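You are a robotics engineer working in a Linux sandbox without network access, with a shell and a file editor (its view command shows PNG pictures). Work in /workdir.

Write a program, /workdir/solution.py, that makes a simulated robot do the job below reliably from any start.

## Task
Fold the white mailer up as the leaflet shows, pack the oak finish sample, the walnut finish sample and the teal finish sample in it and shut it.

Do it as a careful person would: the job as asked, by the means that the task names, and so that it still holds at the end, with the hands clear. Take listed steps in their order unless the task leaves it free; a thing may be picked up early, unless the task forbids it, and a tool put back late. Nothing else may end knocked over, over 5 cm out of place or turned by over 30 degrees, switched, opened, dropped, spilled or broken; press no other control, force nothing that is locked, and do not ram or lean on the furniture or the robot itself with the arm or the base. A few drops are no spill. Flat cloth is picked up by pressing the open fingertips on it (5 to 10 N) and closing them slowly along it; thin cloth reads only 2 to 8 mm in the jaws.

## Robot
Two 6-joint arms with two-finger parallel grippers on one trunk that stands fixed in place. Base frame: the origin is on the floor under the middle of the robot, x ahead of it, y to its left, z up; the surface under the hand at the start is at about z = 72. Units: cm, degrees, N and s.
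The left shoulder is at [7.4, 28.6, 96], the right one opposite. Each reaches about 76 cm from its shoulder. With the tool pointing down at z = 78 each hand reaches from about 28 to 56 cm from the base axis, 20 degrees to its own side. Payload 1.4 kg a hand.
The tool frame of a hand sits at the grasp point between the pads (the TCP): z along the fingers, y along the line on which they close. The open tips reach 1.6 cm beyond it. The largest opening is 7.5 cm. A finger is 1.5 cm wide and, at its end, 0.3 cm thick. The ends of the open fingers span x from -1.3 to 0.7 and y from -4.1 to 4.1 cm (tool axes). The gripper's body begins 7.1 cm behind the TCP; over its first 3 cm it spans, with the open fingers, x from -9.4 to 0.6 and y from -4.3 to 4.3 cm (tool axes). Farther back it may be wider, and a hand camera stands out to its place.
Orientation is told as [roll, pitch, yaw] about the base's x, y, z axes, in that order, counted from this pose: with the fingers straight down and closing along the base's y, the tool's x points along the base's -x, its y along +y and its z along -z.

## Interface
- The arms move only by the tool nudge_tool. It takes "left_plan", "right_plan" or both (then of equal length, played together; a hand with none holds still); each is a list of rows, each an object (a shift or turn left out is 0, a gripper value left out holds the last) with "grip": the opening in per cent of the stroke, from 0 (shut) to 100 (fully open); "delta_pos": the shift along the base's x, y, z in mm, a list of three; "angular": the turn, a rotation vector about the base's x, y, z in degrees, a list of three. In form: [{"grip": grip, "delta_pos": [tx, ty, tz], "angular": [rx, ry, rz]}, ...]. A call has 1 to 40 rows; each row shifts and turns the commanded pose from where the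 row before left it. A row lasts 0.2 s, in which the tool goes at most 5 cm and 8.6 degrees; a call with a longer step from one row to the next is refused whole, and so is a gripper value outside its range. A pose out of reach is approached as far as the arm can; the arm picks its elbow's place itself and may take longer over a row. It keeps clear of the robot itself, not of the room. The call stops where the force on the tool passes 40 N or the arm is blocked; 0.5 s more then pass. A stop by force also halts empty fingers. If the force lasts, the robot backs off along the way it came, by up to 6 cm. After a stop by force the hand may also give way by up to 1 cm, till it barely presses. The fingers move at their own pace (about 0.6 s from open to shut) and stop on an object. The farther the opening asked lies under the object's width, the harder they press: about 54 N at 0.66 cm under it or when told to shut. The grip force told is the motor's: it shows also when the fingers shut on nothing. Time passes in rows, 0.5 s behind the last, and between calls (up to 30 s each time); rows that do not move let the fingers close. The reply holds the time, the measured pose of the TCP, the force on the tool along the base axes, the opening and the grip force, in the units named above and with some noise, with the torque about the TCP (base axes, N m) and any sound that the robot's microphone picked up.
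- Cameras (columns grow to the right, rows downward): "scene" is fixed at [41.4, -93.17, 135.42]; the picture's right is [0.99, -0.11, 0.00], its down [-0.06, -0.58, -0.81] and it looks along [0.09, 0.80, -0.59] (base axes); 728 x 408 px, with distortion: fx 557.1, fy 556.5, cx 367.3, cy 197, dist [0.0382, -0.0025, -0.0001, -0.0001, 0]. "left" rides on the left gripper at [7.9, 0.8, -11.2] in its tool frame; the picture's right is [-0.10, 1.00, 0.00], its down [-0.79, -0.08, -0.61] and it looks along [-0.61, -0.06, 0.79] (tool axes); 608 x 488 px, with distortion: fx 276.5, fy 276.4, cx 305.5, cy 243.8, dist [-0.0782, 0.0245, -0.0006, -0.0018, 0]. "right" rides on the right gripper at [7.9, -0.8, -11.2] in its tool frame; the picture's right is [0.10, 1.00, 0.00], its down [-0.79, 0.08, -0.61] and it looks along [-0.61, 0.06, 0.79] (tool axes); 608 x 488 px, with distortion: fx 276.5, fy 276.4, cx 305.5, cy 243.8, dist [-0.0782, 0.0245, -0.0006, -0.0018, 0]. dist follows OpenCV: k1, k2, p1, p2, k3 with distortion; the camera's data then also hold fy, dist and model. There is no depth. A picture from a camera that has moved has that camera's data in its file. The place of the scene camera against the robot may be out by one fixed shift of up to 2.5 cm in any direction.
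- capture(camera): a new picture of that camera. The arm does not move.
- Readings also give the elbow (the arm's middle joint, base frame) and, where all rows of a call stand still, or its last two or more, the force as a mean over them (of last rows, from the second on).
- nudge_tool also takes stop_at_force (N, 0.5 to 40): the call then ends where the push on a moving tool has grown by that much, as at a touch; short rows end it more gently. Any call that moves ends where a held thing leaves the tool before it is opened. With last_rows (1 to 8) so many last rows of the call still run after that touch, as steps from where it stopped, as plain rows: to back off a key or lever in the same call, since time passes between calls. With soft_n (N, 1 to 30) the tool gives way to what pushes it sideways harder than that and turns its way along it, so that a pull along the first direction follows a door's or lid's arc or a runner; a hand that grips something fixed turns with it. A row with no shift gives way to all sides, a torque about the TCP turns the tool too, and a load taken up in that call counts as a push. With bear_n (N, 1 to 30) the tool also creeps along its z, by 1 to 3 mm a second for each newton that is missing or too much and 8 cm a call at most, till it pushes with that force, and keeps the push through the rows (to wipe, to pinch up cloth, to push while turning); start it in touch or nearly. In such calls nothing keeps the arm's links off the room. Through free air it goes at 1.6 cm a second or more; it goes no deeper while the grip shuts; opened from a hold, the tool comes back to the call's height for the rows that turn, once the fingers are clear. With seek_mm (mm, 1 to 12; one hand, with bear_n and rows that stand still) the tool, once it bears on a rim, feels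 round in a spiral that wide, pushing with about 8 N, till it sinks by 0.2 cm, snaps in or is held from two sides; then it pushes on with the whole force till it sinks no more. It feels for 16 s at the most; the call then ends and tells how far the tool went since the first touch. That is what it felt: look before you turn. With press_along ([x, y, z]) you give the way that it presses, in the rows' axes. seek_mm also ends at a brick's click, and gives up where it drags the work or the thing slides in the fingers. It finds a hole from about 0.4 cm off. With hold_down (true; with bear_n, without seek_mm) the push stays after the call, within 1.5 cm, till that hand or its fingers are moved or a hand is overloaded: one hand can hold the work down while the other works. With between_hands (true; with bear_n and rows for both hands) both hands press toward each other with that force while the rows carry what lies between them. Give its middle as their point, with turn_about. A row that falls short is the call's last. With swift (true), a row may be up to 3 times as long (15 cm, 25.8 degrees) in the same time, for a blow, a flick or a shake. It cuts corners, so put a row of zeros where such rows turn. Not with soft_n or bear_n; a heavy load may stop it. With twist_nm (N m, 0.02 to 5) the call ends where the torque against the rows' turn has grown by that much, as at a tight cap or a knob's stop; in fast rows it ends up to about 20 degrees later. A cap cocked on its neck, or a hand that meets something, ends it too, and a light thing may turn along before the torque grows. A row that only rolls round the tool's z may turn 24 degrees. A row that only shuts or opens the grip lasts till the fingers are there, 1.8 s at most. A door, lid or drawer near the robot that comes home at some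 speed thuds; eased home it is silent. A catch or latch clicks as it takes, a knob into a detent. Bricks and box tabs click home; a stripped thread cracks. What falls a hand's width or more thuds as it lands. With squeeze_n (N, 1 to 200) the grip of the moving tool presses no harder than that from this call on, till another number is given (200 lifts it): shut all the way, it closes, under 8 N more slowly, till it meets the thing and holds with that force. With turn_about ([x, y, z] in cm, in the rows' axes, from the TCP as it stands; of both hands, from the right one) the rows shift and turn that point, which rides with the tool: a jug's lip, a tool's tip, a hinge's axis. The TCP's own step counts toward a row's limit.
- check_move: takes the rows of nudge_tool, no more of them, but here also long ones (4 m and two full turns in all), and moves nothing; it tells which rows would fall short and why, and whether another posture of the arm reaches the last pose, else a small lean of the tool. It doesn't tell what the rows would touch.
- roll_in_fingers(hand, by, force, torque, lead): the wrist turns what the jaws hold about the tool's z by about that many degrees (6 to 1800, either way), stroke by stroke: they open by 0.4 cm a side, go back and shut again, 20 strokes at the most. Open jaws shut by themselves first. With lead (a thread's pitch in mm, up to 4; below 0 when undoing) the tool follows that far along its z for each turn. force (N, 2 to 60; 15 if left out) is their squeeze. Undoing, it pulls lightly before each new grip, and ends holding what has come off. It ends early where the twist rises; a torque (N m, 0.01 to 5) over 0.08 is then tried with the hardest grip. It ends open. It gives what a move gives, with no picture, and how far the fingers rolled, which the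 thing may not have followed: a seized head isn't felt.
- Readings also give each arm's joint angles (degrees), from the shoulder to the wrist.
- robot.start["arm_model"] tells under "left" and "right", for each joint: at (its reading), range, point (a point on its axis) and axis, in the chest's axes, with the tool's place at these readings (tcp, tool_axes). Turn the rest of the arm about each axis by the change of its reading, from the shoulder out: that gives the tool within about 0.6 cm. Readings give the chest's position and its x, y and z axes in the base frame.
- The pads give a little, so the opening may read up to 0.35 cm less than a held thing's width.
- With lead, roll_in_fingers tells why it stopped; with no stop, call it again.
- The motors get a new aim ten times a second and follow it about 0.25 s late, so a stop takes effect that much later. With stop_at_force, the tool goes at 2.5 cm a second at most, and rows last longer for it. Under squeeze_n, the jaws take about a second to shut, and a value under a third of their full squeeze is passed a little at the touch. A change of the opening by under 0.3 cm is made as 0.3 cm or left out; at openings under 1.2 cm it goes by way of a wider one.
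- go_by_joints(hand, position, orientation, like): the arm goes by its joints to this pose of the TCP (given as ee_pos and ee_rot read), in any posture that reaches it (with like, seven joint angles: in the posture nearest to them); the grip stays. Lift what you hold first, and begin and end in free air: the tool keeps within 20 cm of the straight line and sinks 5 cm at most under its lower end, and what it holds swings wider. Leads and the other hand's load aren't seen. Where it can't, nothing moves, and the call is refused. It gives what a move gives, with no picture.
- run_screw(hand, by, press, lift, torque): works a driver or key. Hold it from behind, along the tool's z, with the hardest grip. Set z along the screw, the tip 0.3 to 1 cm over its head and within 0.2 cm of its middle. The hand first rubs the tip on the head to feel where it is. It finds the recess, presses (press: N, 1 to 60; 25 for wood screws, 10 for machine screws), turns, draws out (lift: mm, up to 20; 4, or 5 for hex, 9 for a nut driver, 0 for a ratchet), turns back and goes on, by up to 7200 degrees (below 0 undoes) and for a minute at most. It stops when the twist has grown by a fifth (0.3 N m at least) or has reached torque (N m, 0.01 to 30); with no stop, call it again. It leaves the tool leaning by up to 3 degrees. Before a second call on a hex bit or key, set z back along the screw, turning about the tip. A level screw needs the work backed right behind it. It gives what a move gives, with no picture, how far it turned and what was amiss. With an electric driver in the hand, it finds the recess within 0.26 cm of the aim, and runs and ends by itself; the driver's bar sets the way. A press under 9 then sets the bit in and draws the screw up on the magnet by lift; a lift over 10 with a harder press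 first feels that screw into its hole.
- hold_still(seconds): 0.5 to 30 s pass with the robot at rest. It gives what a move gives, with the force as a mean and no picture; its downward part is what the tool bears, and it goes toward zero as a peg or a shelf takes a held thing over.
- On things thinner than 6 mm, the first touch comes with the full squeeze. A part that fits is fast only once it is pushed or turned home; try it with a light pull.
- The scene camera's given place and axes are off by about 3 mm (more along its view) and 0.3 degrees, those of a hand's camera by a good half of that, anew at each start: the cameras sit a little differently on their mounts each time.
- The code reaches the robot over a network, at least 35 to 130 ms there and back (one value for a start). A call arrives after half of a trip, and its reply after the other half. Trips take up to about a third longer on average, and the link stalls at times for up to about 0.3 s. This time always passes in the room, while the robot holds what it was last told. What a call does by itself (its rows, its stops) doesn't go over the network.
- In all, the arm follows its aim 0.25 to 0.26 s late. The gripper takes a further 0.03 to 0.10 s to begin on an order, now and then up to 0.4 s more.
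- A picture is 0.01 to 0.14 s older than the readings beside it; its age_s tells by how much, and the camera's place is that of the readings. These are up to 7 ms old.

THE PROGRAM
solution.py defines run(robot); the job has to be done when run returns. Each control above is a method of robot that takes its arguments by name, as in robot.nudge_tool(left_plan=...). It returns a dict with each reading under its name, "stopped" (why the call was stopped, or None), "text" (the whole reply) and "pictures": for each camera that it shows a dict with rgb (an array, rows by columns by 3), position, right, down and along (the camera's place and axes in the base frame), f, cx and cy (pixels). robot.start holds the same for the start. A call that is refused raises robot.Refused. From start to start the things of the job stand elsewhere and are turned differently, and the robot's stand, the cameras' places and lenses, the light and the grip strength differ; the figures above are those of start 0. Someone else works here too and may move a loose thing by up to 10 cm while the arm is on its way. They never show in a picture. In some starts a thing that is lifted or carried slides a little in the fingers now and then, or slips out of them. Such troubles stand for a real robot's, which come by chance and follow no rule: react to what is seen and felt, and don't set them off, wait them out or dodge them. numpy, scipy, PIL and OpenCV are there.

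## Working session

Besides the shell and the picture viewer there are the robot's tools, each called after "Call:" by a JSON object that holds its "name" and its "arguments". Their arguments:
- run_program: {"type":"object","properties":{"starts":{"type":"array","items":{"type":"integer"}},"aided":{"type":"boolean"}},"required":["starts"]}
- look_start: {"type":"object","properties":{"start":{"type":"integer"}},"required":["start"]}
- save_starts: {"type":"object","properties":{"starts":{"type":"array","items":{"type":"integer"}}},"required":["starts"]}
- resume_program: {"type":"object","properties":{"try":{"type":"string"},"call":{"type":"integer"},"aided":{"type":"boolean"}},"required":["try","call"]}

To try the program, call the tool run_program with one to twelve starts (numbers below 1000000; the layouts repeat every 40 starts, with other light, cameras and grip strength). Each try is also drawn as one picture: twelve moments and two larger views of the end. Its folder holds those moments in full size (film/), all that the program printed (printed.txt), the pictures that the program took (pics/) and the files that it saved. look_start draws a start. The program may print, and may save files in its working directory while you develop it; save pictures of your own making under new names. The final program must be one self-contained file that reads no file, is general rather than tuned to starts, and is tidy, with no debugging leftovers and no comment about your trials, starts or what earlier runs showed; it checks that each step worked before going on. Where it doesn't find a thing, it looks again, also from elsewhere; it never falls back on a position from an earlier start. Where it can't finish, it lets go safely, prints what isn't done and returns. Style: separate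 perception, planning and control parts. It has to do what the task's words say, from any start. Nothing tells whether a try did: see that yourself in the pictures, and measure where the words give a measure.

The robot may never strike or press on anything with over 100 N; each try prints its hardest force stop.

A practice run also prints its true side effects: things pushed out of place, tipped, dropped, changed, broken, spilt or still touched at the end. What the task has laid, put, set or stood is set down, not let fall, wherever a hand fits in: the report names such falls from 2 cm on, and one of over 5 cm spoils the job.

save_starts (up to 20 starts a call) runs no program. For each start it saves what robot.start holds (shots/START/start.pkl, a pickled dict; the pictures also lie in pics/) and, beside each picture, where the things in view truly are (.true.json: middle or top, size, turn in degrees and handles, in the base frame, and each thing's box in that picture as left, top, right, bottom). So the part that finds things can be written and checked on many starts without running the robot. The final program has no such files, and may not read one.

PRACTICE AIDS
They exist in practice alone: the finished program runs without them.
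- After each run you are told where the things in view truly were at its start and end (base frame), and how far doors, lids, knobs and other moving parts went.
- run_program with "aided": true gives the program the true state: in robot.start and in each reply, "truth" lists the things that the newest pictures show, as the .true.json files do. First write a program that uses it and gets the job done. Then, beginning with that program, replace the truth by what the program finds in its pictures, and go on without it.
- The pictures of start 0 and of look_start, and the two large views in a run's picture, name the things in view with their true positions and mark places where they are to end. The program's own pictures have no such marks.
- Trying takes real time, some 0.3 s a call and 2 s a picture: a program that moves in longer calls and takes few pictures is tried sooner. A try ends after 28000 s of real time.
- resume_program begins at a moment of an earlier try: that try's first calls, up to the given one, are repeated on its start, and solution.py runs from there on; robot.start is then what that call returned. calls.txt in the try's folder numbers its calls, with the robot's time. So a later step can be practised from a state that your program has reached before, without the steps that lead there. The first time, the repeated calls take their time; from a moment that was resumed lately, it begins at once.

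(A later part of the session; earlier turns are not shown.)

```bash
cd /workdir && cat src/e_plan.py src/g_run.py
```

```text
# ---------------------------------------------------------------- planning

ramp = np.interp
ATTEMPTS = 4
AJAR = [{"lid": angle, "tuck": 150 - angle / 1.5} for angle in (82, 74, 66)]
SQUARE = 88.3      # angle of the front and the back wall that leaves a side wall most room


class Arc(namedtuple("Arc", "centre out up")):
    """The circle on which a flap turns: it points along `out` when flat, along `up` at 90 degrees."""

    def along(self, angle):
        c, s = cos_sin(angle)
        return c * self.out + s * self.up

    def normal(self, angle):
        return self.along(angle + 90)

    def point(self, angle, radius, behind=0):
        return self.centre + radius * self.along(angle) - behind * self.normal(angle)

    def polar(self, point, behind=0):
        out, up = (point - self.centre) @ self.out, (point - self.centre) @ self.up
        radius = np.hypot(out, up)
        return wrap(np.degrees(np.arctan2(up, out) + behind / radius) - 100) + 100, radius


def front_wall_arc(y):
    return Arc(vec(-5.65, y, 0.15), -X, Z)


def back_wall_arc(y):
    return Arc(vec(5.65, y, 0.15), X, Z)


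def footprint(angles):
    """Points of the mailer's outline that are low enough to meet the sample board."""
    poses = panel_poses(angles)
    points = np.vstack([apply(poses[name], panel.rim[::6, :3]) for name, panel in PANELS.items()])
    return points[points[:, 2] < 3.5]


def room(points, places, samples):
    """Least distance between points of the mailer, at any of these places, and the sample board."""
    points = np.vstack([apply(on_table(place), points) for place in places])
    gaps = [np.linalg.norm(np.maximum(abs(apply(inverse(on_table(sample)), points))[:, :2] - SAMPLE[:2] / 2, 0),
                           axis=1).min() for sample in samples]
    return min(gaps) - 2.4


def best_site(wish, room_at):
    """The spot nearest to `wish` that leaves room enough."""
    spots = [vec(x, y) for x in np.arange(-3, 3.1, 1.5) for y in np.arange(0, 26, 1.0)]
    spots.sort(key=lambda spot: np.hypot(1.5 * spot[0], spot[1]))
    return next((wish + spot for spot in spots if room_at(wish + spot) > 1), None)


def plan_stroke(place, goal, samples):
    """Where one two-handed stroke should take the flat blank on its way to `goal`."""
    points = footprint({name: 0 for name in PANELS})
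    rest = wrap(goal[2] - place[2] + 60) - 60
    heading = place[2] + rest / np.ceil(abs(rest) / 66 + 1e-6)
    if abs(place[0] - goal[0]) < 6.5 and abs(place[1] - goal[1] - 4) < 13:
        site = best_site(goal[:2], lambda xy: room(points, np.linspace(place, (*xy, heading), 8)[1:], samples))
        if site is not None and site[1] < max(place[1], goal[1]) + 12:
            return np.r_[site, heading]
    site = best_site(goal[:2], lambda xy: room(points, np.linspace((*xy, place[2]), (*xy, heading), 6), samples))
    return np.r_[goal[:2] if site is None else site, place[2]]


def doubts(angles, locked):
    """After a mishap: the creases to measure anew, and other ways in which the mailer may be folded."""
    if len(locked) == 2:
        loose = {"lid": 8, "tuck": 10, "left wing": 10, "right wing": 10}
        return loose, AJAR + [{"lid": lid, "tuck": 62} for lid in (0, 25, 50)] + [{"lid": 90, "tuck": 90}]
    loose = {"front wall": 8, "back wall": 8, "lid": 3}
    if min(angles["front wall"], angles["back wall"]) < 70:
        return loose, [{"back wall": back, "front wall": front} for back, front in ((0, 0), (63, 10), (63, 83), (80, 83))]
    side = NAME[LEFT if locked else RIGHT]
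    flap = [f"{side} {part}" for part in ("outer wall", "wall top", "inner wall")]
    loose.update(dict.fromkeys([*flap, f"{side} front ear", f"{side} back ear"], 7))
    return loose, [dict(zip(flap, curl)) for curl in ((0, 0, 0), (45, 0, 0), (45, 15, 25), (50, 45, 62), (90, 86, 94))]


def level_hand(s, swing, lean=65):
    """Lying nearly level, from the side and by `swing` from the front."""
    return rot(Z, s * swing) @ tilted(0, 0, s * lean)


def palm(s, opening, height=7.4):
    """Astride a side wall and leaning to the front, so that the gripper's body bears on its top."""
    return spot_at(vec(0.6, 0, -7.1), vec(-3.8, s * 9.35, height), tilted(0, -47, 0), opening)


def overview(s):
    return tip_at(vec(-7, s * 12, 19), tilted(-s * 15, -3, s * 10), 7.5)




def attempt(job, stage):
    """Works at a stage till it is done; returns what stood in the way if it can't be."""
    for setbacks in range(ATTEMPTS):
        try:
            if setbacks:
                job.recover()
            if not (setbacks and stage.done()):
                for step in stage.steps:
                    step()
            return None
        except Trouble as error:
            trouble = error
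    return trouble


def run(robot):
    job = Job(robot)
    stages = job.stages()
    for i, stage in enumerate(stages):
        trouble = attempt(job, stage)
        if trouble:
            job.withdraw()
            print(f"Stopped, as {trouble}. Not done: {', '.join(stage.text for stage in stages[i:])}.")
            return
    print("The mailer is folded, packed and shut.")
```

```bash
cd /workdir && sed -n 1,370p src/f_job.py
```

```text
Stage = namedtuple("Stage", "text steps done")


class Job:
    """The steps of the job. Each ends by looking whether it worked, and may be begun anew."""

    def __init__(self, robot):
        self.tracker = Tracker(robot.start)
        self.hands = Hands(robot, self.tracker)
        self.eyes = Eyes(robot, self.tracker, self.hands)
        self.samples = {}
        self.packed = []
        self.locked = set()
        self.holder = None

    # ---- looking

    def see(self, s, viewpoints=(), frame=None, **options):
        """Looks at the mailer from where the hand is or from each viewpoint, till it is found."""
        for viewpoint in viewpoints or [None]:
            if viewpoint:
                self.hands.move({s: viewpoint}, wait=1, frame=frame)
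                self.hands.settle(s)
            fit = self.eyes.look(s, **options)
            if fit:
                return fit
        raise Trouble("the mailer was not found")

    def folded(self, angles, shift=0.4, turn=2):
        """Notes what the last moves should have done."""
        self.tracker.expect(self.tracker.place, shift, turn)
        self.tracker.angles.update(angles)

    def require(self, name, least, most=180):
        if not least <= self.tracker.angles[name] <= most:
            raise Trouble(f"the {name} stands at {self.tracker.angles[name]:.0f} degrees")

    def withdraw(self):
        """Lets go of everything and takes both hands up and clear."""
        hands = self.hands
        for s in sorted(NAME, key=lambda s: s == self.holder):
            for _ in range(3):
                with suppress(Trouble):
                    if hands.tip(s)[2] < 15 or hands.opening(s) < 3:
                        self.let_go(s)
                    x, y, z = hands.tip(s)
                    behind = x > -3 and self.tracker.angles["back wall"] > 20 and abs(y) < 18
                    here = hands.stance(s)
                    raised = here.shifted(max((27 if behind else 17) - z, 0) * Z)
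                    hands.move({s: [raised, raised.shifted(min(-5 - x, 0) * X + s * max(10 - s * y, 0) * Y)]})
                    hands.unwind(s, overview(s))
                    hands.settle(s)
                    break

    def recover(self):
        """Finds out anew where the mailer is and how it is folded."""
        self.withdraw()
        loose, others = doubts(self.tracker.angles, self.locked)
        self.folded({}, 1, 4)
        found = [s for s in NAME if self.eyes.look(s, loose, others, shift=15, turn=60)]
        if not found:
            self.see(LEFT, [overview(LEFT).shifted((-3, y, 8)) for y in (0, 12)], loose=loose, others=others, shift=25, turn=180)

    def survey(self):
        """Finds the blank and the samples; the varied views also tell the arms' errors."""
        hands, tracker = self.hands, self.tracker
        tracker.expect(np.r_[apply(hands.tool(LEFT, WORLD), (-13, 8, 0))[:2], 0], 3, 10)
        try:
            self.see(LEFT, shift=26, turn=180)
        except Trouble:
            self.see(LEFT, [tip_at(vec(30, y, 102), tilted(), 7.5) for y in (12, 28, 42)], WORLD, shift=30, turn=180)
        middle = on_table(np.r_[np.clip(tracker.place[:2], (38, 5), (45, 20)), 0])
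        for x, y, z, yaw, to_x, to_y in ((-8, 10, 20, 0, 0, 8), (-6, 13, 14, 10, 0, 42),
                                         (-2, 14, 19, -65, 0, 15), (-9, 11, 21, -10, -15, 0)):
            hands.move({s: tip_at(vec(x, s * y, z), tilted(s * yaw, to_x, s * to_y), 7.5) for s in NAME},
                       wait=1, frame=middle)
            for s in NAME:
                hands.settle(s)
                self.eyes.look(s)
        self.find_samples(SAMPLES)

    def find_samples(self, names):
        """Looks over the table's right part till these samples are found."""
        plane, missing = pose(p=(42, -18, TABLE + BOARD + SAMPLE[2])), set(names)
        for x, y, yaw in ((33, -20, 0), (33, -10, 0), (33, -30, 0), (27, -22, 0), (40, -28, 40), (38, -14, -25)):
            self.hands.move({RIGHT: tip_at(vec(x, y, 95), tilted(yaw), 7.5)}, wait=1, frame=WORLD)
            self.hands.settle(RIGHT)
            for name, place in self.eyes.samples(RIGHT, plane, 32).items():
                self.samples[name] = place + (*plane[:2, 3], 0)
                missing.discard(name)
            if not missing:
                return
        raise Trouble(f"the {' and the '.join(sorted(missing))} sample was not found")

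    # ---- the flat blank

    def turn_blank(self):
        """Slides the blank so that its front wall faces the right arm and its lid the left."""
        if self.tracker.angles["back wall"] > 30:
            return
        for _ in range(7):
            place = self.tracker.place
            end = plan_stroke(place, vec(41, 11, 80), self.samples.values())
            if abs(wrap(place[2] - 80)) < 7 and np.linalg.norm(end[:2] - place[:2]) < 2.2:
                return
            self.stroke(place, end)
        raise Trouble("the blank does not follow the fingers")

    def stroke(self, start, end):
        """Drags the blank with a fingertip of each hand."""
        hands, load = self.hands, 9
        offset = np.clip(vec(41, 14) - start[:2], -4, 4) * (abs(end[2] - start[2]) < 1)
        spots = {s: [np.r_[place[:2] + offset, TABLE + CARD]
                     + rot(Z, place[2] - (start[2] + end[2]) / 2) @ Y * s * (10.5 - 0.4 * np.linalg.norm(offset))
                     for place in np.linspace(start, end, 9)] for s in NAME}
        paths = {s: [tip_at(spot, tilted(0, 0, s * 12)) for spot in spots[s]] for s in NAME}
        pulls = {s: [load * (0.4 * unit(way) - Z) for way in np.gradient(spots[s], axis=0) + 1e-6] for s in NAME}
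        hands.move({s: [paths[s][0].shifted(z * Z) for z in (8, 1.5)] for s in NAME}, frame=WORLD)
        hands.move({s: [paths[s][0], paths[s][0].pressing(-load * Z)] for s in NAME}, step=0.8, frame=WORLD)
        hands.move({s: [target.pressing(pull) for target, pull in zip(paths[s], pulls[s])] for s in NAME},
                   step=2, wait=1, frame=WORLD)
        for _ in range(3):
            lags = {s: (spots[s][-1] - hands.tip(s, WORLD)) * (1, 1, 0) for s in NAME}
            if max(map(np.linalg.norm, lags.values())) < 0.5:
                break
            hands.move({s: hands.target[s].shifted(1.2 * lags[s]) for s in NAME}, step=1, wait=1, frame=WORLD)
        hands.move({s: [paths[s][-1].pressing(-load * Z), paths[s][-1].shifted(1.5 * Z)] for s in NAME},
                   step=2.5, frame=WORLD)
        self.tracker.expect(end, 1.5, 5)
        self.see_blank()

    def see_blank(self):
        middle = on_table(np.r_[np.clip(self.tracker.place[:2], (36, 5), (45, 20)), 0])
        self.hands.move({s: overview(s) for s in NAME}, wait=1, frame=middle)
        if not [s for s in NAME if self.eyes.look(s)]:
            self.see(LEFT, [overview(LEFT).shifted((-3, y, 8)) for y in (0, 12)], middle, shift=25, turn=180)

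    # ---- front and back wall

    def stand_back_wall(self):
        """The back wall is held down while the rest of the blank is turned over it; tipped
        back, the blank is left with its back wall standing and its front wall raised a little."""
        hands, arc = self.hands, Arc(vec(5.65, -3.5, 0.15), -X, Z)
        if self.tracker.angles["back wall"] > 30:
            return

        def left(point, lean):
            return tip_at(point, leaning(lean, ramp(lean, (15, 50), (-4, 5)), -90))

        def right(point, lean):
            return tip_at(point, leaning(lean, 170, 90))

        def under(a):
            point = arc.point(a, ramp(a, (5, 30, 80, 120), (16.3, 15.7, 11.6, 10.3)), 0.4)
            return right(np.maximum(point, (-99, -99, 0.9)), ramp(a, (5, 60, 100, 140), (42, 50, 45, 40)))

        def inside(a):
            point = arc.point(a, ramp(a, (0, 50, 90), (4.65, 11, 13)), -0.15) * (1, 0, 1)
            return left(point, ramp(a, (0, 40, 90), (22, 25, 50)))

        hold = left(vec(10.3, 0, 0.45), 55)
        hands.move({LEFT: hold.shifted(8 * Z), RIGHT: self.pad(arc.point(0, 19) + 7 * Z)})
        hands.press(LEFT, hold, 12)
        self.lift_edge(arc)
        hands.move({RIGHT: [right(vec(-14, -3.5, 14), 10), right(vec(-15, -3.5, 3), 35),
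                            right(vec(-13.5, -3.5, 0.7), 42), right(vec(-10.7, -3.5, 0.9), 42)]}, step=2.5)
        hands.move({RIGHT: [under(a) for a in range(8, 80, 7)]}, step=2.5)
        hands.swing(RIGHT, arc, 76, 134, under, (3, 5), 12, step=2.5)
        hands.dwell(6)
        hands.move({RIGHT: [under(a) for a in range(124, 66, -7)]}, step=2.5)
        hands.move({LEFT: [hold, left(vec(10.5, 0, 4), 55), inside(90)]}, step=2)
        angles = range(75, 0, -7)
        hands.move({LEFT: [inside(a) for a in angles], RIGHT: [under(max(a - 9, 0)) for a in angles]}, step=1.5)
        hold = left(vec(1, 0, 0.35), 22)
        hands.move({LEFT: [hold, hold.pressing(-18 * Z)]}, step=0.7)
        self.holder = LEFT
        self.folded({"back wall": 63, "front wall": 10}, 1, 3)

    @staticmethod
    def pad(point):
        return tip_at(point, tilted(-103, -9, 5), 7.5, -X)

    def lift_edge(self, arc):
        """Pushes a pad against the blank's front edge and takes the edge up by friction."""
        hands, length, top = self.hands, 17.78, 42
        hold = hands.aimed(LEFT)
        for force in (7.5, 6.5, 8.5, 7, 6, 8):
            def edge(a, push=force):
                return self.pad(arc.point(a, length) - 0.15 * Z).pressing(arc.normal(a) - push * arc.along(a))

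            beside = self.pad(arc.point(0, length + 1.3) - 0.15 * Z)
            hands.move({RIGHT: [beside.shifted(3.5 * Z), beside.shifted(1.3 * Z)]})
            hands.move({RIGHT: beside.shifted(-0.7 * Z)}, step=0.7)
            hands.move({RIGHT: edge(0).pressing(force * X - 5 * Z), LEFT: hold.pressing(hold.force - 0.2 * force * X)},
                       step=1)
            hands.move({RIGHT: [edge(a) for a in np.arange(6.4, top + 1, 4.5)]}, step=1.5)
            finger = apply(hands.tool(RIGHT), apply(inverse(beside.pose), beside.point))
            hands.move({RIGHT: edge(top, -3), LEFT: hold}, step=1.5)
            if arc.polar(finger)[1] > length - 1.3:
                return
            hands.move({RIGHT: beside.shifted(12 * Z)})
        raise Trouble("the blank's edge does not come up")

    def fold_front_wall(self):
        hands, arc = self.hands, front_wall_arc(-3.5)

        def push(a):
            attitude = leaning(ramp(a, (30, 60, 110, 140), (42, 30, 32, 38)), 170, 90)
            return tip_at(arc.point(a, ramp(a, (30, 140), (5.2, 4.7)), 0.4), attitude)

        if self.tracker.angles["front wall"] >= 74:
            return
        if self.holder:
            self.eyes.look(RIGHT, {"back wall": 7, "front wall": 5})
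        else:
            hold = tip_at(vec(1, 0, 0.35), leaning(22, -4, -90))
            hands.move({LEFT: [tip_at(vec(-6, 6, 17), tilted(-70, 0, 10)), hold.shifted((-3, 0, 11))],
                        RIGHT: tip_at(vec(-17, -5, 12), tilted(-60, -15, 0))})
            hands.move({LEFT: [hold.shifted((-1.5, 0, 5)), hold.shifted(1.5 * Z)]})
            hands.move({LEFT: [hold, hold.pressing(-18 * Z)]}, step=0.7)
            self.holder = LEFT
            low = leaning(42, 170, 90)
            hands.move({RIGHT: [tip_at(vec(x, -3.5, z), low) for x, z in ((-15, 3), (-13.5, 0.5), (-10.7, 0.6))]}, step=2.5)
        hands.swing(RIGHT, arc, 20, 148, push, (5.5, 8.5), 16)
        hands.dwell(15)
        hands.move({RIGHT: [push(a) for a in range(140, 69, -10)]
                    + [tip_at(vec(-11, -3.5, 6), leaning(35, 170, 90)), self.front_view()]}, step=2.5, wait=1)
        self.folded({"front wall": 83})
        self.see(RIGHT, loose={"back wall": 8, "front wall": 8}, others=[{"back wall": 0, "front wall": 0}])
        self.require("front wall", 74)

    @staticmethod
    def front_view():
        return tip_at(vec(-15, -2, 17), tilted(-20, -10, 0), 7.5)

    def fold_back_wall(self):
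        """A side wall only locks if the back wall stands all but square by itself."""
        for dwell in (15, 25):
            if self.holder or self.tracker.angles["back wall"] < 86.5:
                self.crease_back_wall(dwell)
        self.require("back wall", 83)

    def crease_back_wall(self, dwell):
        """The right hand stops the mailer at the foot of its front wall while the left bears on the back wall."""
        hands, arc = self.hands, back_wall_arc(0)

        def push(a):
            return tip_at(arc.point(a, ramp(a, (60, 100), (6.8, 5.8)), 0.4), leaning(ramp(a, (60, 140), (55, 25)), 5, -90))

        stop = tip_at(vec(-6.2, 0, 0.7), leaning(58, 170, 90))
        hands.move({RIGHT: [self.front_view(), stop.shifted((-5, 0, 4)), stop.shifted((-2.3, 0, 0.3))]})
        hands.move({RIGHT: stop}, step=1.5)
        if self.holder:
            hold = hands.aimed(LEFT).pressing(0)
            hands.move({LEFT: [hold, hold.shifted((1, 0, 3)), hold.shifted((3, 0, 12))]}, step=2.5)
            self.holder = None
        if hands.tip(LEFT)[0] < 9:
            hands.move({LEFT: [tip_at(vec(-2, 6, 26), tilted(-70, 5, 20))] * int(hands.tip(LEFT)[0] < 0)
                        + [tip_at(vec(6, 0, 26), tilted(-80, 15, 22)), tip_at(vec(21, 0, 25), tilted(-80, 25, 25)),
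                           tip_at(vec(20, 0, 14), tilted(-82, 42, 15))]}, step=4.5)
        hands.move({LEFT: tip_at(vec(14, 0, 7.5), leaning(55, 5, -90))}, step=4.5)
        hands.swing(LEFT, arc, self.tracker.angles["back wall"] - 5, 140, push, (3, 6), 16)
        for force in (8, 14, 18, 22):
            angle = arc.polar(hands.tip(LEFT), 0.3)[0]
            hands.move({LEFT: push(angle + 1).pressing(force * unit(vec(-0.35, 0, -1)))}, step=0.7, wait=2)
        hands.dwell(dwell)
        hands.move({LEFT: [push(a) for a in range(140, 75, -10)] + [tip_at(vec(13, 0, 8), leaning(45, 5, -90))]},
                   step=2.5)
        hands.move({RIGHT: [stop.shifted((-3, 0, 1.3)), self.front_view()]}, step=2.5, wait=1)
        self.folded({"back wall": 89, "left back ear": -18, "right back ear": -18}, 0.8, 3)
        self.see(RIGHT, loose={"back wall": 6, "front wall": 3, "lid": 2, "left back ear": 7, "right back ear": 7})

    # ---- holding and carrying

    def hold_front_wall(self):
        """The left hand takes the front wall, turns the mailer to face the robot and holds it down."""
        hands, lean = self.hands, self.tracker.angles["front wall"] - 90
        hands.move({RIGHT: tip_at(vec(32, -24, 94), tilted(), 7.5)}, frame=WORLD)
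        over_lid = [tip_at(vec(16, 0, 26), tilted(-80, 20, 25)), tip_at(vec(-2, 0, 26), tilted(-85, 0, 25))]
        hands.move({LEFT: over_lid * int(hands.tip(LEFT)[0] > 5) + [tip_at(vec(-7, 8, 17), tilted(-90, -6, 22), 5)]})
        upright = tip_at(vec(-5.65, 5, 3.7), tilted(-90, 0, 25))
        grip = upright.moved(about(front_wall_arc(5).centre, rot(Y, lean)))
        hands.move({LEFT: [grip.drawn_back(5).opened(5), grip.opened(5)]}, step=2.5)
        hands.move({LEFT: grip}, wait=3, squeeze_n=25)
        self.holder = LEFT
        points = np.vstack([footprint(self.tracker.angles), block((-2, 2), [-26.5], [0])])
        site = best_site(vec(39.5, 11), lambda xy: room(points, [(*xy, h) for h in (0, 15, 30)], self.samples.values()))
        self.carry(LEFT, upright, np.r_[site, 0])
        hands.move({LEFT: upright.moved(about(front_wall_arc(5).centre, rot(Y, -1))).pressing(-12 * Z)}, step=1)
        self.folded({"front wall": 89}, 1, 4)
        self.see(RIGHT, [overview(RIGHT)], loose={"back wall": 6, "front wall": 3, "lid": 2})
        self.require_place(site)

    def stands_at(self, site):
        x, y, heading = self.tracker.place
        return np.linalg.norm(site - (x, y)) < 3 and abs(wrap(heading)) < 10

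    def require_place(self, site):
        if not self.stands_at(site):
            raise Trouble("the mailer has slipped in the fingers")

    def hold_side_wall(self, s, grip):
        """Takes a locked side wall from above and holds the mailer down by it."""
        hands, astride = self.hands, grip.opened(3.5)
        hands.move({s: [astride.drawn_back(2).shifted((-3, s * 4, 13 - apply(grip.pose, TIP)[2])),
                        astride.drawn_back(2).shifted((9 - apply(grip.pose, TIP)[2]) * Z), astride]}, step=2.5)
        hands.move({s: grip}, wait=4, squeeze_n=30)
        hands.move({s: grip.pressing(-10 * Z)}, step=1, turn=3, wait=1)
        self.holder = s
        self.folded({})
        self.see(-s, [overview(-s)], loose={"lid": 2})
        if hands.opening(s) < 0.5:
            raise Trouble(f"the fingers have missed the {NAME[s]} wall")

    def carry(self, s, grip, end):
        """Slides the mailer to another place by a wall that the hand holds."""
        start = self.tracker.place
        places = [start + (end - start) * vec(min(1, 1.5 * t), min(1, 1.5 * t), t) for t in np.linspace(0, 1, 13)]
        self.hands.move({s: [grip.pressing(-1.5 * Z).moved(on_table(place)) for place in places]},
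                        step=1.5, turn=5, wait=2, frame=WORLD)
        self.tracker.expect(end, 0.5, 2)

    def let_go(self, s):
        """Takes the load off a hand that holds a wall, opens it and lifts it off."""
        hands = self.hands
        here = hands.stance(s)
        wide = here.opened(np.clip(hands.opening(s) + 2, 3, 7.5))
        hands.move({s: here}, step=1, turn=3, wait=1)
        hands.move({s: wide}, wait=2, squeeze_n=200)
        hands.move({s: wide.drawn_back(5).shifted(1.5 * Z)}, step=2.5)
        if self.holder == s:
            self.holder = None

    # ---- side walls

    def fold_ear(self, s, end, beyond):
        """Swings an ear in beyond square; `end` is 1 for the back wall's, -1 for the front wall's."""
        hands, back = self.hands, end > 0
        name = f"{NAME[s]} {'back' if back else 'front'} ear"
        wall = self.tracker.angles["back wall" if back else "front wall"]
        arc = Arc(vec(end * (5.65 + 2.5 * cos_sin(wall)[0]), s * 9.49, 0), s * Y, -end * X)

        offset = 0.25 if back else 0.7

        def push(a, behind=offset):
            if back:
                attitude = leaning(57, s * ramp(a, (0, 45, 90, 140), (85, 92, 112, 128)), -s * 90)
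                return tip_at(arc.point(a, 4, behind) + ramp(a, (30, 100), (1.5, 3.1)) * Z, attitude)
            return tip_at(arc.point(a, 4, behind) + 2.8 * Z, tilted(-s * 75, -10, s * 37))

        angle = self.tracker.angles[name]
        start = push(angle, 2.2)
        hands.move({s: [start.shifted((-2, s * 6, 6)), start.shifted((0, s * 4.5, 1.5)), start]})
        hands.swing(s, arc, angle, beyond, push, (1.2, 3), 25, behind=offset)
        hands.dwell(4)
        hands.move({s: [tip_at(arc.point(a, 4, 0.9) + 3.1 * Z, push(max(a, 90)).pose[:3, :3]) for a in (125, 100, 75, 60)]
                    + [tip_at(vec(0, s * 18, 9), push(90).pose[:3, :3])]}, step=2.5)
        self.folded({name: 0.58 * beyond})

    def fold_ears(self, s):
        """An ear that rests short of square jams the side wall."""
        ears = {1: f"{NAME[s]} back ear", -1: f"{NAME[s]} front ear"}

        def due():
            return [end for end, ear in ears.items() if self.tracker.angles[ear] < 79]

        for beyond in (150, 155, 160):
            for end in due():
                self.fold_ear(s, end, beyond)
            self.see(s, [overview(s)], loose={ears[1]: 10, ears[-1]: 10, "back wall": 2 if self.locked else 7,
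```

```bash
cd /workdir && sed -n 370,710p src/f_job.py
```

```text
            self.see(s, [overview(s)], loose={ears[1]: 10, ears[-1]: 10, "back wall": 2 if self.locked else 7,
                                              "front wall": 2, "lid": 2, f"{NAME[s]} wing": 3})
            if not due():
                return
        raise Trouble(f"the {ears[due()[0]]} does not stay folded")

    def square_walls(self):
        """The first side wall only locks while the front and the back wall both stand all but square."""
        hands, goal = self.hands, SQUARE
        for _ in range(3):
            front = about(front_wall_arc(5).centre, rot(Y, SQUARE - self.tracker.angles["front wall"]))
            hands.move({LEFT: hands.aimed(LEFT).moved(front)}, step=0.5, turn=2)
            self.clear_wing(RIGHT)
            self.nudge_back_wall(goal)
            self.folded({"front wall": SQUARE, "back wall": SQUARE})
            self.see(RIGHT, [overview(RIGHT)], loose={"back wall": 5, "front wall": 2, "lid": 1, "right wing": 2})
            short = SQUARE - self.tracker.angles["back wall"]
            if abs(short) < 2.2:
                return
            goal += np.clip(short, -4, 4)

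    def nudge_back_wall(self, goal):
        """Pushes the back wall upright by the top of the lid; the crease's friction keeps it there."""
        hands, arc, corner = self.hands, back_wall_arc(-6.8), vec(0.65, 0, 1.6)

        def push(a):
            return spot_at(corner, arc.point(a, 20.5, 0.15), leaning(55, -84, 90))

        start = push(min(self.tracker.angles["back wall"], goal) - 6)
        hands.move({RIGHT: [tip_at(vec(3, -18, 20), leaning(48, -95, 90)), start.shifted(-7 * Y), start]})
        hands.move({RIGHT: push(goal - 2.5)}, step=1, wait=1)
        short = goal - arc.polar(apply(hands.tool(RIGHT), corner), 0.15)[0]
        hands.move({RIGHT: push(goal - 2.5 + short)}, step=0.3, wait=1)
        hands.move({RIGHT: [push(goal - 5), push(goal - 5).shifted(-7 * Y), tip_at(vec(0, -18, 20), tilted(0, 0, -35))]},
                   step=2.5)

    def roll_side_wall(self, s):
        """Raises the side flap, rolls it over the ears and pinches it down inside."""
        hands, out = self.hands, s * Y
        arc, crown = Arc(vec(0, s * 9.83, 0.15), out, Z), Arc(vec(0, s * 9.5, 6.65), Z, -out)
        held = hands.aimed(-s)
        tilt, load = (12, 2) if self.locked else (15, -1)
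        raised = held.moved(about(-9.83 * out, rot(X, s * tilt))).pressing(-load * Z)
        low = tilted(0, 0, s * 42)

        def under(a):
            attitude = tilted(0, -ramp(a, (30, 90), (0, 26)), s * ramp(a, (8, 50, 90), (42, 48, 30)))
            return tip_at(arc.point(a, ramp(a, (8, 60), (11.2, 10.8)), 0.4), attitude)

        hands.move({s: [tip_at(vec(0, s * 26, 9), tilted(0, 0, s * 38)), tip_at(vec(0, s * 25.5, 3), low)]})
        hands.move({-s: [held.pressing(-2 * Z), raised], s: tip_at(vec(0, s * 25.5, 0.8), low)}, step=1.5, turn=3, wait=1)
        hands.move({s: tip_at(vec(0, s * 21, 0.8), low)}, step=2)
        hands.move({-s: [held.pressing(-2 * Z), held]}, step=1.2, turn=3, wait=1)
        hands.move({s: [under(a) for a in range(10, 91, 10)]}, step=2.5)
        for a, opening, force in ((20, 3, 2), (45, 5, 3), (70, 6.5, 3), (95, 6.5, 3)):
            target = tip_at(crown.point(a, 4.3, 0.4), tilted(0, -32, s * ramp(a, (0, 80), (30, 0))), opening, -out)
            hands.move({s: target.pressing(force * crown.normal(a))}, step=1.5)
        for y, z, opening, force in ((5.6, 5, 5.5, 3), (6.5, 3.6, 4.2, 2), (7.8, 2.8, 2.6, 1)):
            hands.move({s: tip_at(vec(0.3, s * y, z), tilted(0, -33, 0), opening, -out).pressing(-force * Z)}, step=1)
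        pinch = tip_at(vec(0.5, s * 9.4, 1.7), tilted(0, -33, 0))
        hands.move({s: pinch.shifted(-0.7 * out).opened(3.2)}, step=1, wait=1)
        hands.move({s: pinch}, step=1, wait=5, squeeze_n=200)
        hands.move({s: [pinch.opened(1.5)] * 3 + [palm(s, 1.5, 8.3)]}, step=1, turn=4, wait=1)
        self.folded({f"{NAME[s]} {name}": angle for name, angle in (
            ("outer wall", 90), ("wall top", 70), ("inner wall", 108), ("front ear", 90), ("back ear", 90))})

    def press_home(self, s):
        """Presses on the side wall's top till its tabs have clicked into the base."""
        hands = self.hands
        for force in (8, 16, 22):
            hands.move({s: palm(s, 0).pressing(-force * Z)}, step=0.7, turn=3, wait=3, squeeze_n=4)
            if hands.clicks and force > 8:
                hands.move({s: palm(s, 0).pressing(-4 * Z)}, step=1, turn=3, wait=1)
                self.locked.add(s)
                self.folded({f"{NAME[s]} wall top": 86, f"{NAME[s]} inner wall": 94, "front wall": 90, "back wall": 90})
                return
        raise Trouble(f"the {NAME[s]} wall does not click home")

    def is_locked(self, s):
        """A side wall that is not locked springs open as soon as it is let go."""
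        if min(self.tracker.angles[f"{NAME[s]} {part}"] for part in ("outer wall", "inner wall")) > 82:
            self.locked.add(s)
        return s in self.locked

    def clear_wing(self, s):
        """Pushes a wing that leans forward out of the side flap's way."""
        angles, poke = self.tracker.angles, tip_at(vec(2.5, s * 13, 12.3), leaning(42, s * 125, -s * 90))
        if angles[f"{NAME[s]} wing"] + angles["back wall"] + angles["lid"] > 91:
            self.hands.move({s: [poke.shifted((-3, s * 3, 2)), poke]})
            self.hands.move({s: poke.shifted(3.2 * X).pressing(1.5 * X)}, step=1.5, wait=1)
            self.hands.move({s: [poke, poke.shifted((-2, s * 6, 0))]}, step=2)
            self.folded({"back wall": 89 if self.locked else 80})

    def lock_wall(self, s):
        """Rolls a side wall over and locks it. The right hand is left holding the mailer by its right wall."""
        hands = self.hands
        hands.clicks = 0
        self.roll_side_wall(s)
        self.press_home(s)
        if s == RIGHT:
            grip = hands.stance(s).opened(0)
            hands.move({s: grip}, step=1, turn=3, wait=3, squeeze_n=30)
            hands.move({s: grip.pressing(-12 * Z)}, step=0.8, turn=3, wait=1)
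        self.let_go(LEFT)
        self.holder = RIGHT
        self.see(LEFT, [overview(LEFT)], loose={"lid": 2, "left wing": 3})

    def move_to_middle(self):
        """The right hand takes the mailer to where both arms reach it well, and holds it there."""
        hands = self.hands
        if not self.holder:
            self.hold_side_wall(RIGHT, palm(RIGHT, 0, 7.6))
        grip = hands.aimed(RIGHT).pressing(0)
        points = np.vstack([footprint(self.tracker.angles), block((-6, 6), [-12], [0])])
        site = best_site(vec(41.5, 7), lambda xy: room(points, [(*xy, 0)], self.samples.values()))
        if not self.stands_at(site):
            self.carry(RIGHT, grip, np.r_[site, 0])
            hands.move({RIGHT: grip.pressing(-12 * Z)}, step=0.8, turn=3, wait=1)
            self.folded({}, 1, 3)
            self.see(LEFT, [overview(LEFT)], loose={"lid": 2, "left wing": 3})
            self.require_place(site)

    # ---- lid flaps

    def fold_wing(self, s):
        wing = f"{NAME[s]} wing"
        for _ in range(3):
            if self.tracker.angles[wing] < 82:
                self.swing_wing(s)
                self.folded({wing: 90})
                self.see(s, [overview(s)], loose={"lid": 3, wing: 10})
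        self.require(wing, 82)

    def swing_wing(self, s):
        hands, arc = self.hands, Arc(vec(5.3, s * 8.75, 12.4), s * Y, -X)

        def push(a, behind=0.5):
            point = arc.point(a, ramp(a, (0, 25, 110, 150), (4, 4.7, 4.6, 4.2)), behind)
            return tip_at(point, level_hand(s, ramp(a, (0, 45, 90, 170), (15, 35, 30, 60))))

        angle = self.tracker.angles[f"{NAME[s]} wing"]
        start = push(angle, 2.7)
        hands.move({s: [start.shifted((-6, s * 7.5, 1)), start.shifted((0, s * 4.5, 0)), start]})
        hands.swing(s, arc, angle, 172, push, (2.3, 4), 22, behind=0.5, step=1.2)
        hands.dwell(8)
        hands.move({s: [push(a, 1) for a in (155, 125, 100, 75)] + [push(70).shifted((-2, s * 5, 2))]}, step=2.5)

    def hold_for_shutting(self):
        self.hold_side_wall(LEFT, tip_at(vec(-1.7, 9.4, 5.2), tilted(0, -54, 0)))

    def fold_tuck(self):
        """The flap's spring is what keeps the lid shut, so it is creased no more than it has to be."""
        for attempt in range(3):
            if self.tracker.angles["tuck"] < 52:
                self.swing_tuck(105 + 8 * attempt)
                self.folded({"tuck": 63})
                self.see(RIGHT, [[tip_at(vec(-5, -14, 19), tilted(20, -15, -35), 4), overview(RIGHT)]],
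                         loose={"lid": 3, "tuck": 10})
        self.require("tuck", 52)

    def swing_tuck(self, peak):
        """The jaws turn the tuck flap square; the upper finger then pushes it on."""
        hands, arc = self.hands, Arc(vec(5.65, -3.5, 17.65), Z, -X)

        def fork(a):
            c, s = cos_sin(ramp(a, (0, 50), (56, 42)))
            z = s * Y - c * arc.along(a)
            x = -c * Y - s * arc.along(a)
            return np.c_[x, np.cross(z, x), z]

        def grip(a, opening=0):
            return tip_at(arc.point(a, 3.9), fork(a), opening)

        def push(a, opening=2.4):
            return tip_at(arc.point(a, 4.1, 0.15) + 0.6 * X, fork(78), opening, Z)

        start = self.tracker.angles["tuck"]
        hands.move({RIGHT: [tip_at(vec(0, -18, 22), fork(10), 4), grip(start, 4).drawn_back(7), grip(start, 4)]}, step=2.5)
        hands.move({RIGHT: grip(start)}, wait=4, squeeze_n=20)
        hands.move({RIGHT: [grip(a) for a in np.linspace(start, 80, 9)]}, turn=5, wait=2)
        hands.move({RIGHT: [push(82, 0.8).pressing(3 * arc.normal(82)), push(84).pressing(5 * arc.normal(84))]},
                   step=0.6, wait=1, squeeze_n=200)
        angle, force = 82, 5.5
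        for _ in range(12):
            goal = min(angle + 12, peak)
            hands.move({RIGHT: push(goal).pressing(force * arc.normal((angle + goal) / 2))}, step=0.8, wait=1)
            finger = apply(hands.tool(RIGHT), apply(inverse(push(goal).pose), push(goal).point))
            reached, radius = arc.polar(finger - 0.6 * X)
            if reached >= peak - 3 or (force >= 11 or reached > peak - 10) and reached < angle + 2:
                break
            angle, force = reached, np.clip(force + 2 * np.radians(goal - reached) * radius, 0, 11)
        hands.move({RIGHT: [push(a) for a in (95, 80, 65)] + [push(65).drawn_back(6)]}, step=1.5)

    # ---- samples

    def pack(self, name):
        hands = self.hands
        hands.move({LEFT: self.packing_view()})
        for height in (BOARD, 0, BOARD, 0):
            if self.pick(name, height):
                break
        else:
            raise Trouble(f"the {name} sample could not be picked up")
        level = CARD + len(self.packed) * SAMPLE[2]
        down = tip_at(vec(0.6, -1, level + 0.65), tilted(0, -35, 0))
        over = down.shifted((8.9 - level) * Z - 0.8 * X)
        beside = tip_at(vec(-2, -17, 9.5), tilted(30, -27, -12))
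        hands.move({RIGHT: beside})
        self.folded({}, 0.2, 1)
        self.see(LEFT, loose={"lid": 2})
        for path in ([over], [down.shifted(1.2 * Z)]):
            if hands.opening(RIGHT) < 4:
                raise Trouble(f"the {name} sample slipped out of the fingers")
            hands.move({RIGHT: path})
        hands.move({RIGHT: down.pressing(-2 * Z)}, step=0.7, wait=1)
        hands.move({RIGHT: down.opened(6.8)}, wait=3)
        hands.move({RIGHT: [over.opened(6.8), beside.opened(7.5)]})
        if not self.in_mailer(name):
            raise Trouble(f"the {name} sample is not seen in the mailer")

    def in_mailer(self, name):
        """Looks whether a sample lies on top of those already packed."""
        self.folded({}, 0.2, 1)
        self.see(LEFT, [self.packing_view()], loose={"lid": 2})
        top = CARD + (len(self.packed) + 1) * SAMPLE[2]
        place = self.eyes.samples(LEFT, self.hands.frame @ pose(p=top * Z), 10).get(name)
        if place is not None and (abs(place[:2]) < (4, 7)).all():
            self.packed.append(name)
        return name in self.packed

    @staticmethod
    def packing_view():
        return overview(LEFT).shifted((2, 9, 0))

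    def pick(self, name, height):
        """Takes a sample that lies `height` over the table by its long sides."""
        hands = self.hands
        for _ in range(3):
            x, y, heading = self.samples[name]
            heading = wrap(heading - 65, 180) + 65
            site = on_table((x, y, heading)) @ pose(p=height * Z)
            grip = tip_at(vec(0, 0, 0.65), tilted(0, -35, 0), 7.4)
            hands.move({RIGHT: tip_at(vec(-2.5, 0, 9), tilted(0, -25, 0), 7.5)}, wait=1, frame=site)
            hands.settle(RIGHT)
            plane = pose(p=(x, y, TABLE + height + SAMPLE[2]))
            place = self.eyes.samples(RIGHT, plane, 16).get(name)
            if place is None:
                self.find_samples([name])
                continue
            self.samples[name] = place + (x, y, 0)
            if np.linalg.norm(place[:2]) < 2.5:
                break
        x, y, heading = self.samples[name]
        site = on_table((x, y, wrap(heading - 65, 180) + 65)) @ pose(p=height * Z)
        hands.move({RIGHT: grip.shifted(2.5 * Z)}, frame=site)
        hands.move({RIGHT: grip}, step=0.6, wait=1, frame=site)
        hands.move({RIGHT: grip.opened(0)}, wait=4, frame=site, squeeze_n=30)
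        hands.move({RIGHT: grip.opened(0).shifted(3 * Z)}, step=1.5, wait=1, frame=site)
        if abs(hands.opening(RIGHT) - SAMPLE[1]) < 0.6:
            return True
        hands.move({RIGHT: grip.shifted(6 * Z)}, frame=site, squeeze_n=200)
        return False

    def ready_to_pack(self):
        self.let_go(RIGHT)
        self.hands.move({RIGHT: tip_at(vec(-2, -18, 12), tilted(30, -25, -10), 7.5)})

    # ---- shutting

    def shut_lid(self):
        """The left hand draws the lid down by its fold while the right guides the tuck flap in."""
        hands, arc = self.hands, Arc(vec(5.65, 0, 6.65), Z, -X)
        flat, slant = level_hand(LEFT, 35, 52), leaning(55, -116, -95)
        lower = -np.sign(flat[2, 1])

        def lid(a, push=2, bear=0):
            hook = spot_at(vec(0.65, 0.8 * lower, -0.6), arc.point(a, 11.15) + Y, flat)
            top = spot_at(vec(0.3, 0.25 * lower, 1.6), arc.point(a, 9.2, 0.15), flat)
            shift = ramp(a, (46, 58), (0, 1)) * (top.pose - hook.pose)[:3, 3]
            return hook.shifted(shift).pressing(push * arc.normal(a) - bear * arc.along(a))

        def tuck(a, fold, force, radius=4.4, behind=0.15):
            flap = Arc(arc.point(a, 11) - 1.5 * Y, arc.along(a), arc.normal(a))
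            return tip_at(flap.point(fold, radius, behind), slant).pressing(force * flap.normal(fold))

        def front(x, z):
            return tip_at(vec(x, -1.5, z), slant)

        hands.move({RIGHT: [tip_at(vec(-6, -12, 16), leaning(45, -120, 150)), tip_at(vec(-7, -10, 12), leaning(55, -116, -150)),
                            tip_at(vec(-8, -8, 9), slant)]}, squeeze_n=200)
        self.let_go(LEFT)
        hands.move({LEFT: [tip_at(vec(-3, 14, 15), level_hand(LEFT, 45, 50)), lid(0, 0).shifted((-4, 6, 5)),
                           lid(0, 0).shifted(2.5 * Z)], RIGHT: [front(-8, 7), front(-7.5, 4), front(-6.2, 3.7)]})
        hands.move({LEFT: lid(0, 0, 2)}, step=1, wait=1)
        hands.move({LEFT: [lid(a, 2, ramp(a, (15, 45), (2, 0.5))) for a in range(5, 46, 5)]}, step=1)
        rest = self.tracker.angles["tuck"]
        hands.move({RIGHT: [front(-8.5, 5), front(-10, 9), tuck(45, rest, 0, 8.3), tuck(45, rest, 0, 7, 2), tuck(45, rest, 0, 4.6, 1.8)],
                    LEFT: [lid(45, 1.5), lid(47, 1.5)]}, step=1.8)
        force, folds = 3, np.linspace(rest, 116, 5)
        hands.move({RIGHT: [tuck(45, fold, push) for fold, push in zip(folds, np.linspace(0.5, force, 5))]}, step=1, wait=1)
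        for a, fold in ((47, 116), (47, 116), (47, 116), (53, 116), (59, 113), (65, 107)):
            aimed = hands.aimed(RIGHT)
            force = np.clip(force + 2.2 * (aimed.point - hands.tip(RIGHT)) @ unit(aimed.force), 1, 8)
            hands.move({LEFT: lid(a, 3), RIGHT: tuck(a, fold, force, ramp(a, (47, 65), (4.4, 3.7)))}, step=1, wait=1)
        hands.move({RIGHT: [tuck(65, 100, 0, 3.4, 1), front(-9, 10), front(-11, 11).shifted(-4 * Y)]}, step=1.5)
        hands.move({LEFT: [lid(a) for a in (72, 78, 84, 90)]}, step=1, wait=1)
        for force in (6, 12):
            hands.move({LEFT: lid(90, force)}, step=0.7, wait=2)
        hands.dwell(15)
        hands.move({LEFT: [lid(90, 0), lid(90, 0).shifted((0, 3, 9))]}, step=1.5)
        hands.move({RIGHT: [tip_at(vec(-8, -12, 16), leaning(45, -116, -150)), overview(RIGHT)], LEFT: overview(LEFT)}, wait=1)
        self.folded({"lid": 90, "tuck": 90}, 0.6, 3)
        self.see(LEFT, loose={"lid": 3}, others=AJAR)
        self.require("lid", 85)

    def stages(self):
        """What is to be done, by which steps, and how to tell that it is done after all.
        Each stage can begin anew with both hands free."""
        def least(*names):
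            return min(self.tracker.angles[name] for name in names)

        return [Stage("find the mailer and the samples", [self.survey], lambda: False),
                Stage("fold the front and the back wall",
                      [self.turn_blank, self.stand_back_wall, self.fold_front_wall, self.fold_back_wall],
                      lambda: least("front wall", "back wall") >= 74),
                Stage("lock the right wall", [self.hold_front_wall, partial(self.fold_ears, RIGHT), self.square_walls,
                                              partial(self.lock_wall, RIGHT)], partial(self.is_locked, RIGHT)),
                Stage("lock the left wall", [self.move_to_middle, partial(self.fold_ears, LEFT),
                                             partial(self.clear_wing, LEFT), partial(self.lock_wall, LEFT)], partial(self.is_locked, LEFT)),
                Stage("fold the left wing", [self.move_to_middle, partial(self.fold_wing, LEFT), self.ready_to_pack],
                      lambda: least("left wing") >= 82),
                *[Stage(f"pack the {name} sample", [partial(self.pack, name)], partial(self.in_mailer, name))
                  for name in SAMPLES],
                Stage("fold the lid's flaps and shut it",
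                      [self.hold_for_shutting, partial(self.fold_wing, RIGHT), self.fold_tuck, self.shut_lid],
                      lambda: least("lid") >= 85)]
```

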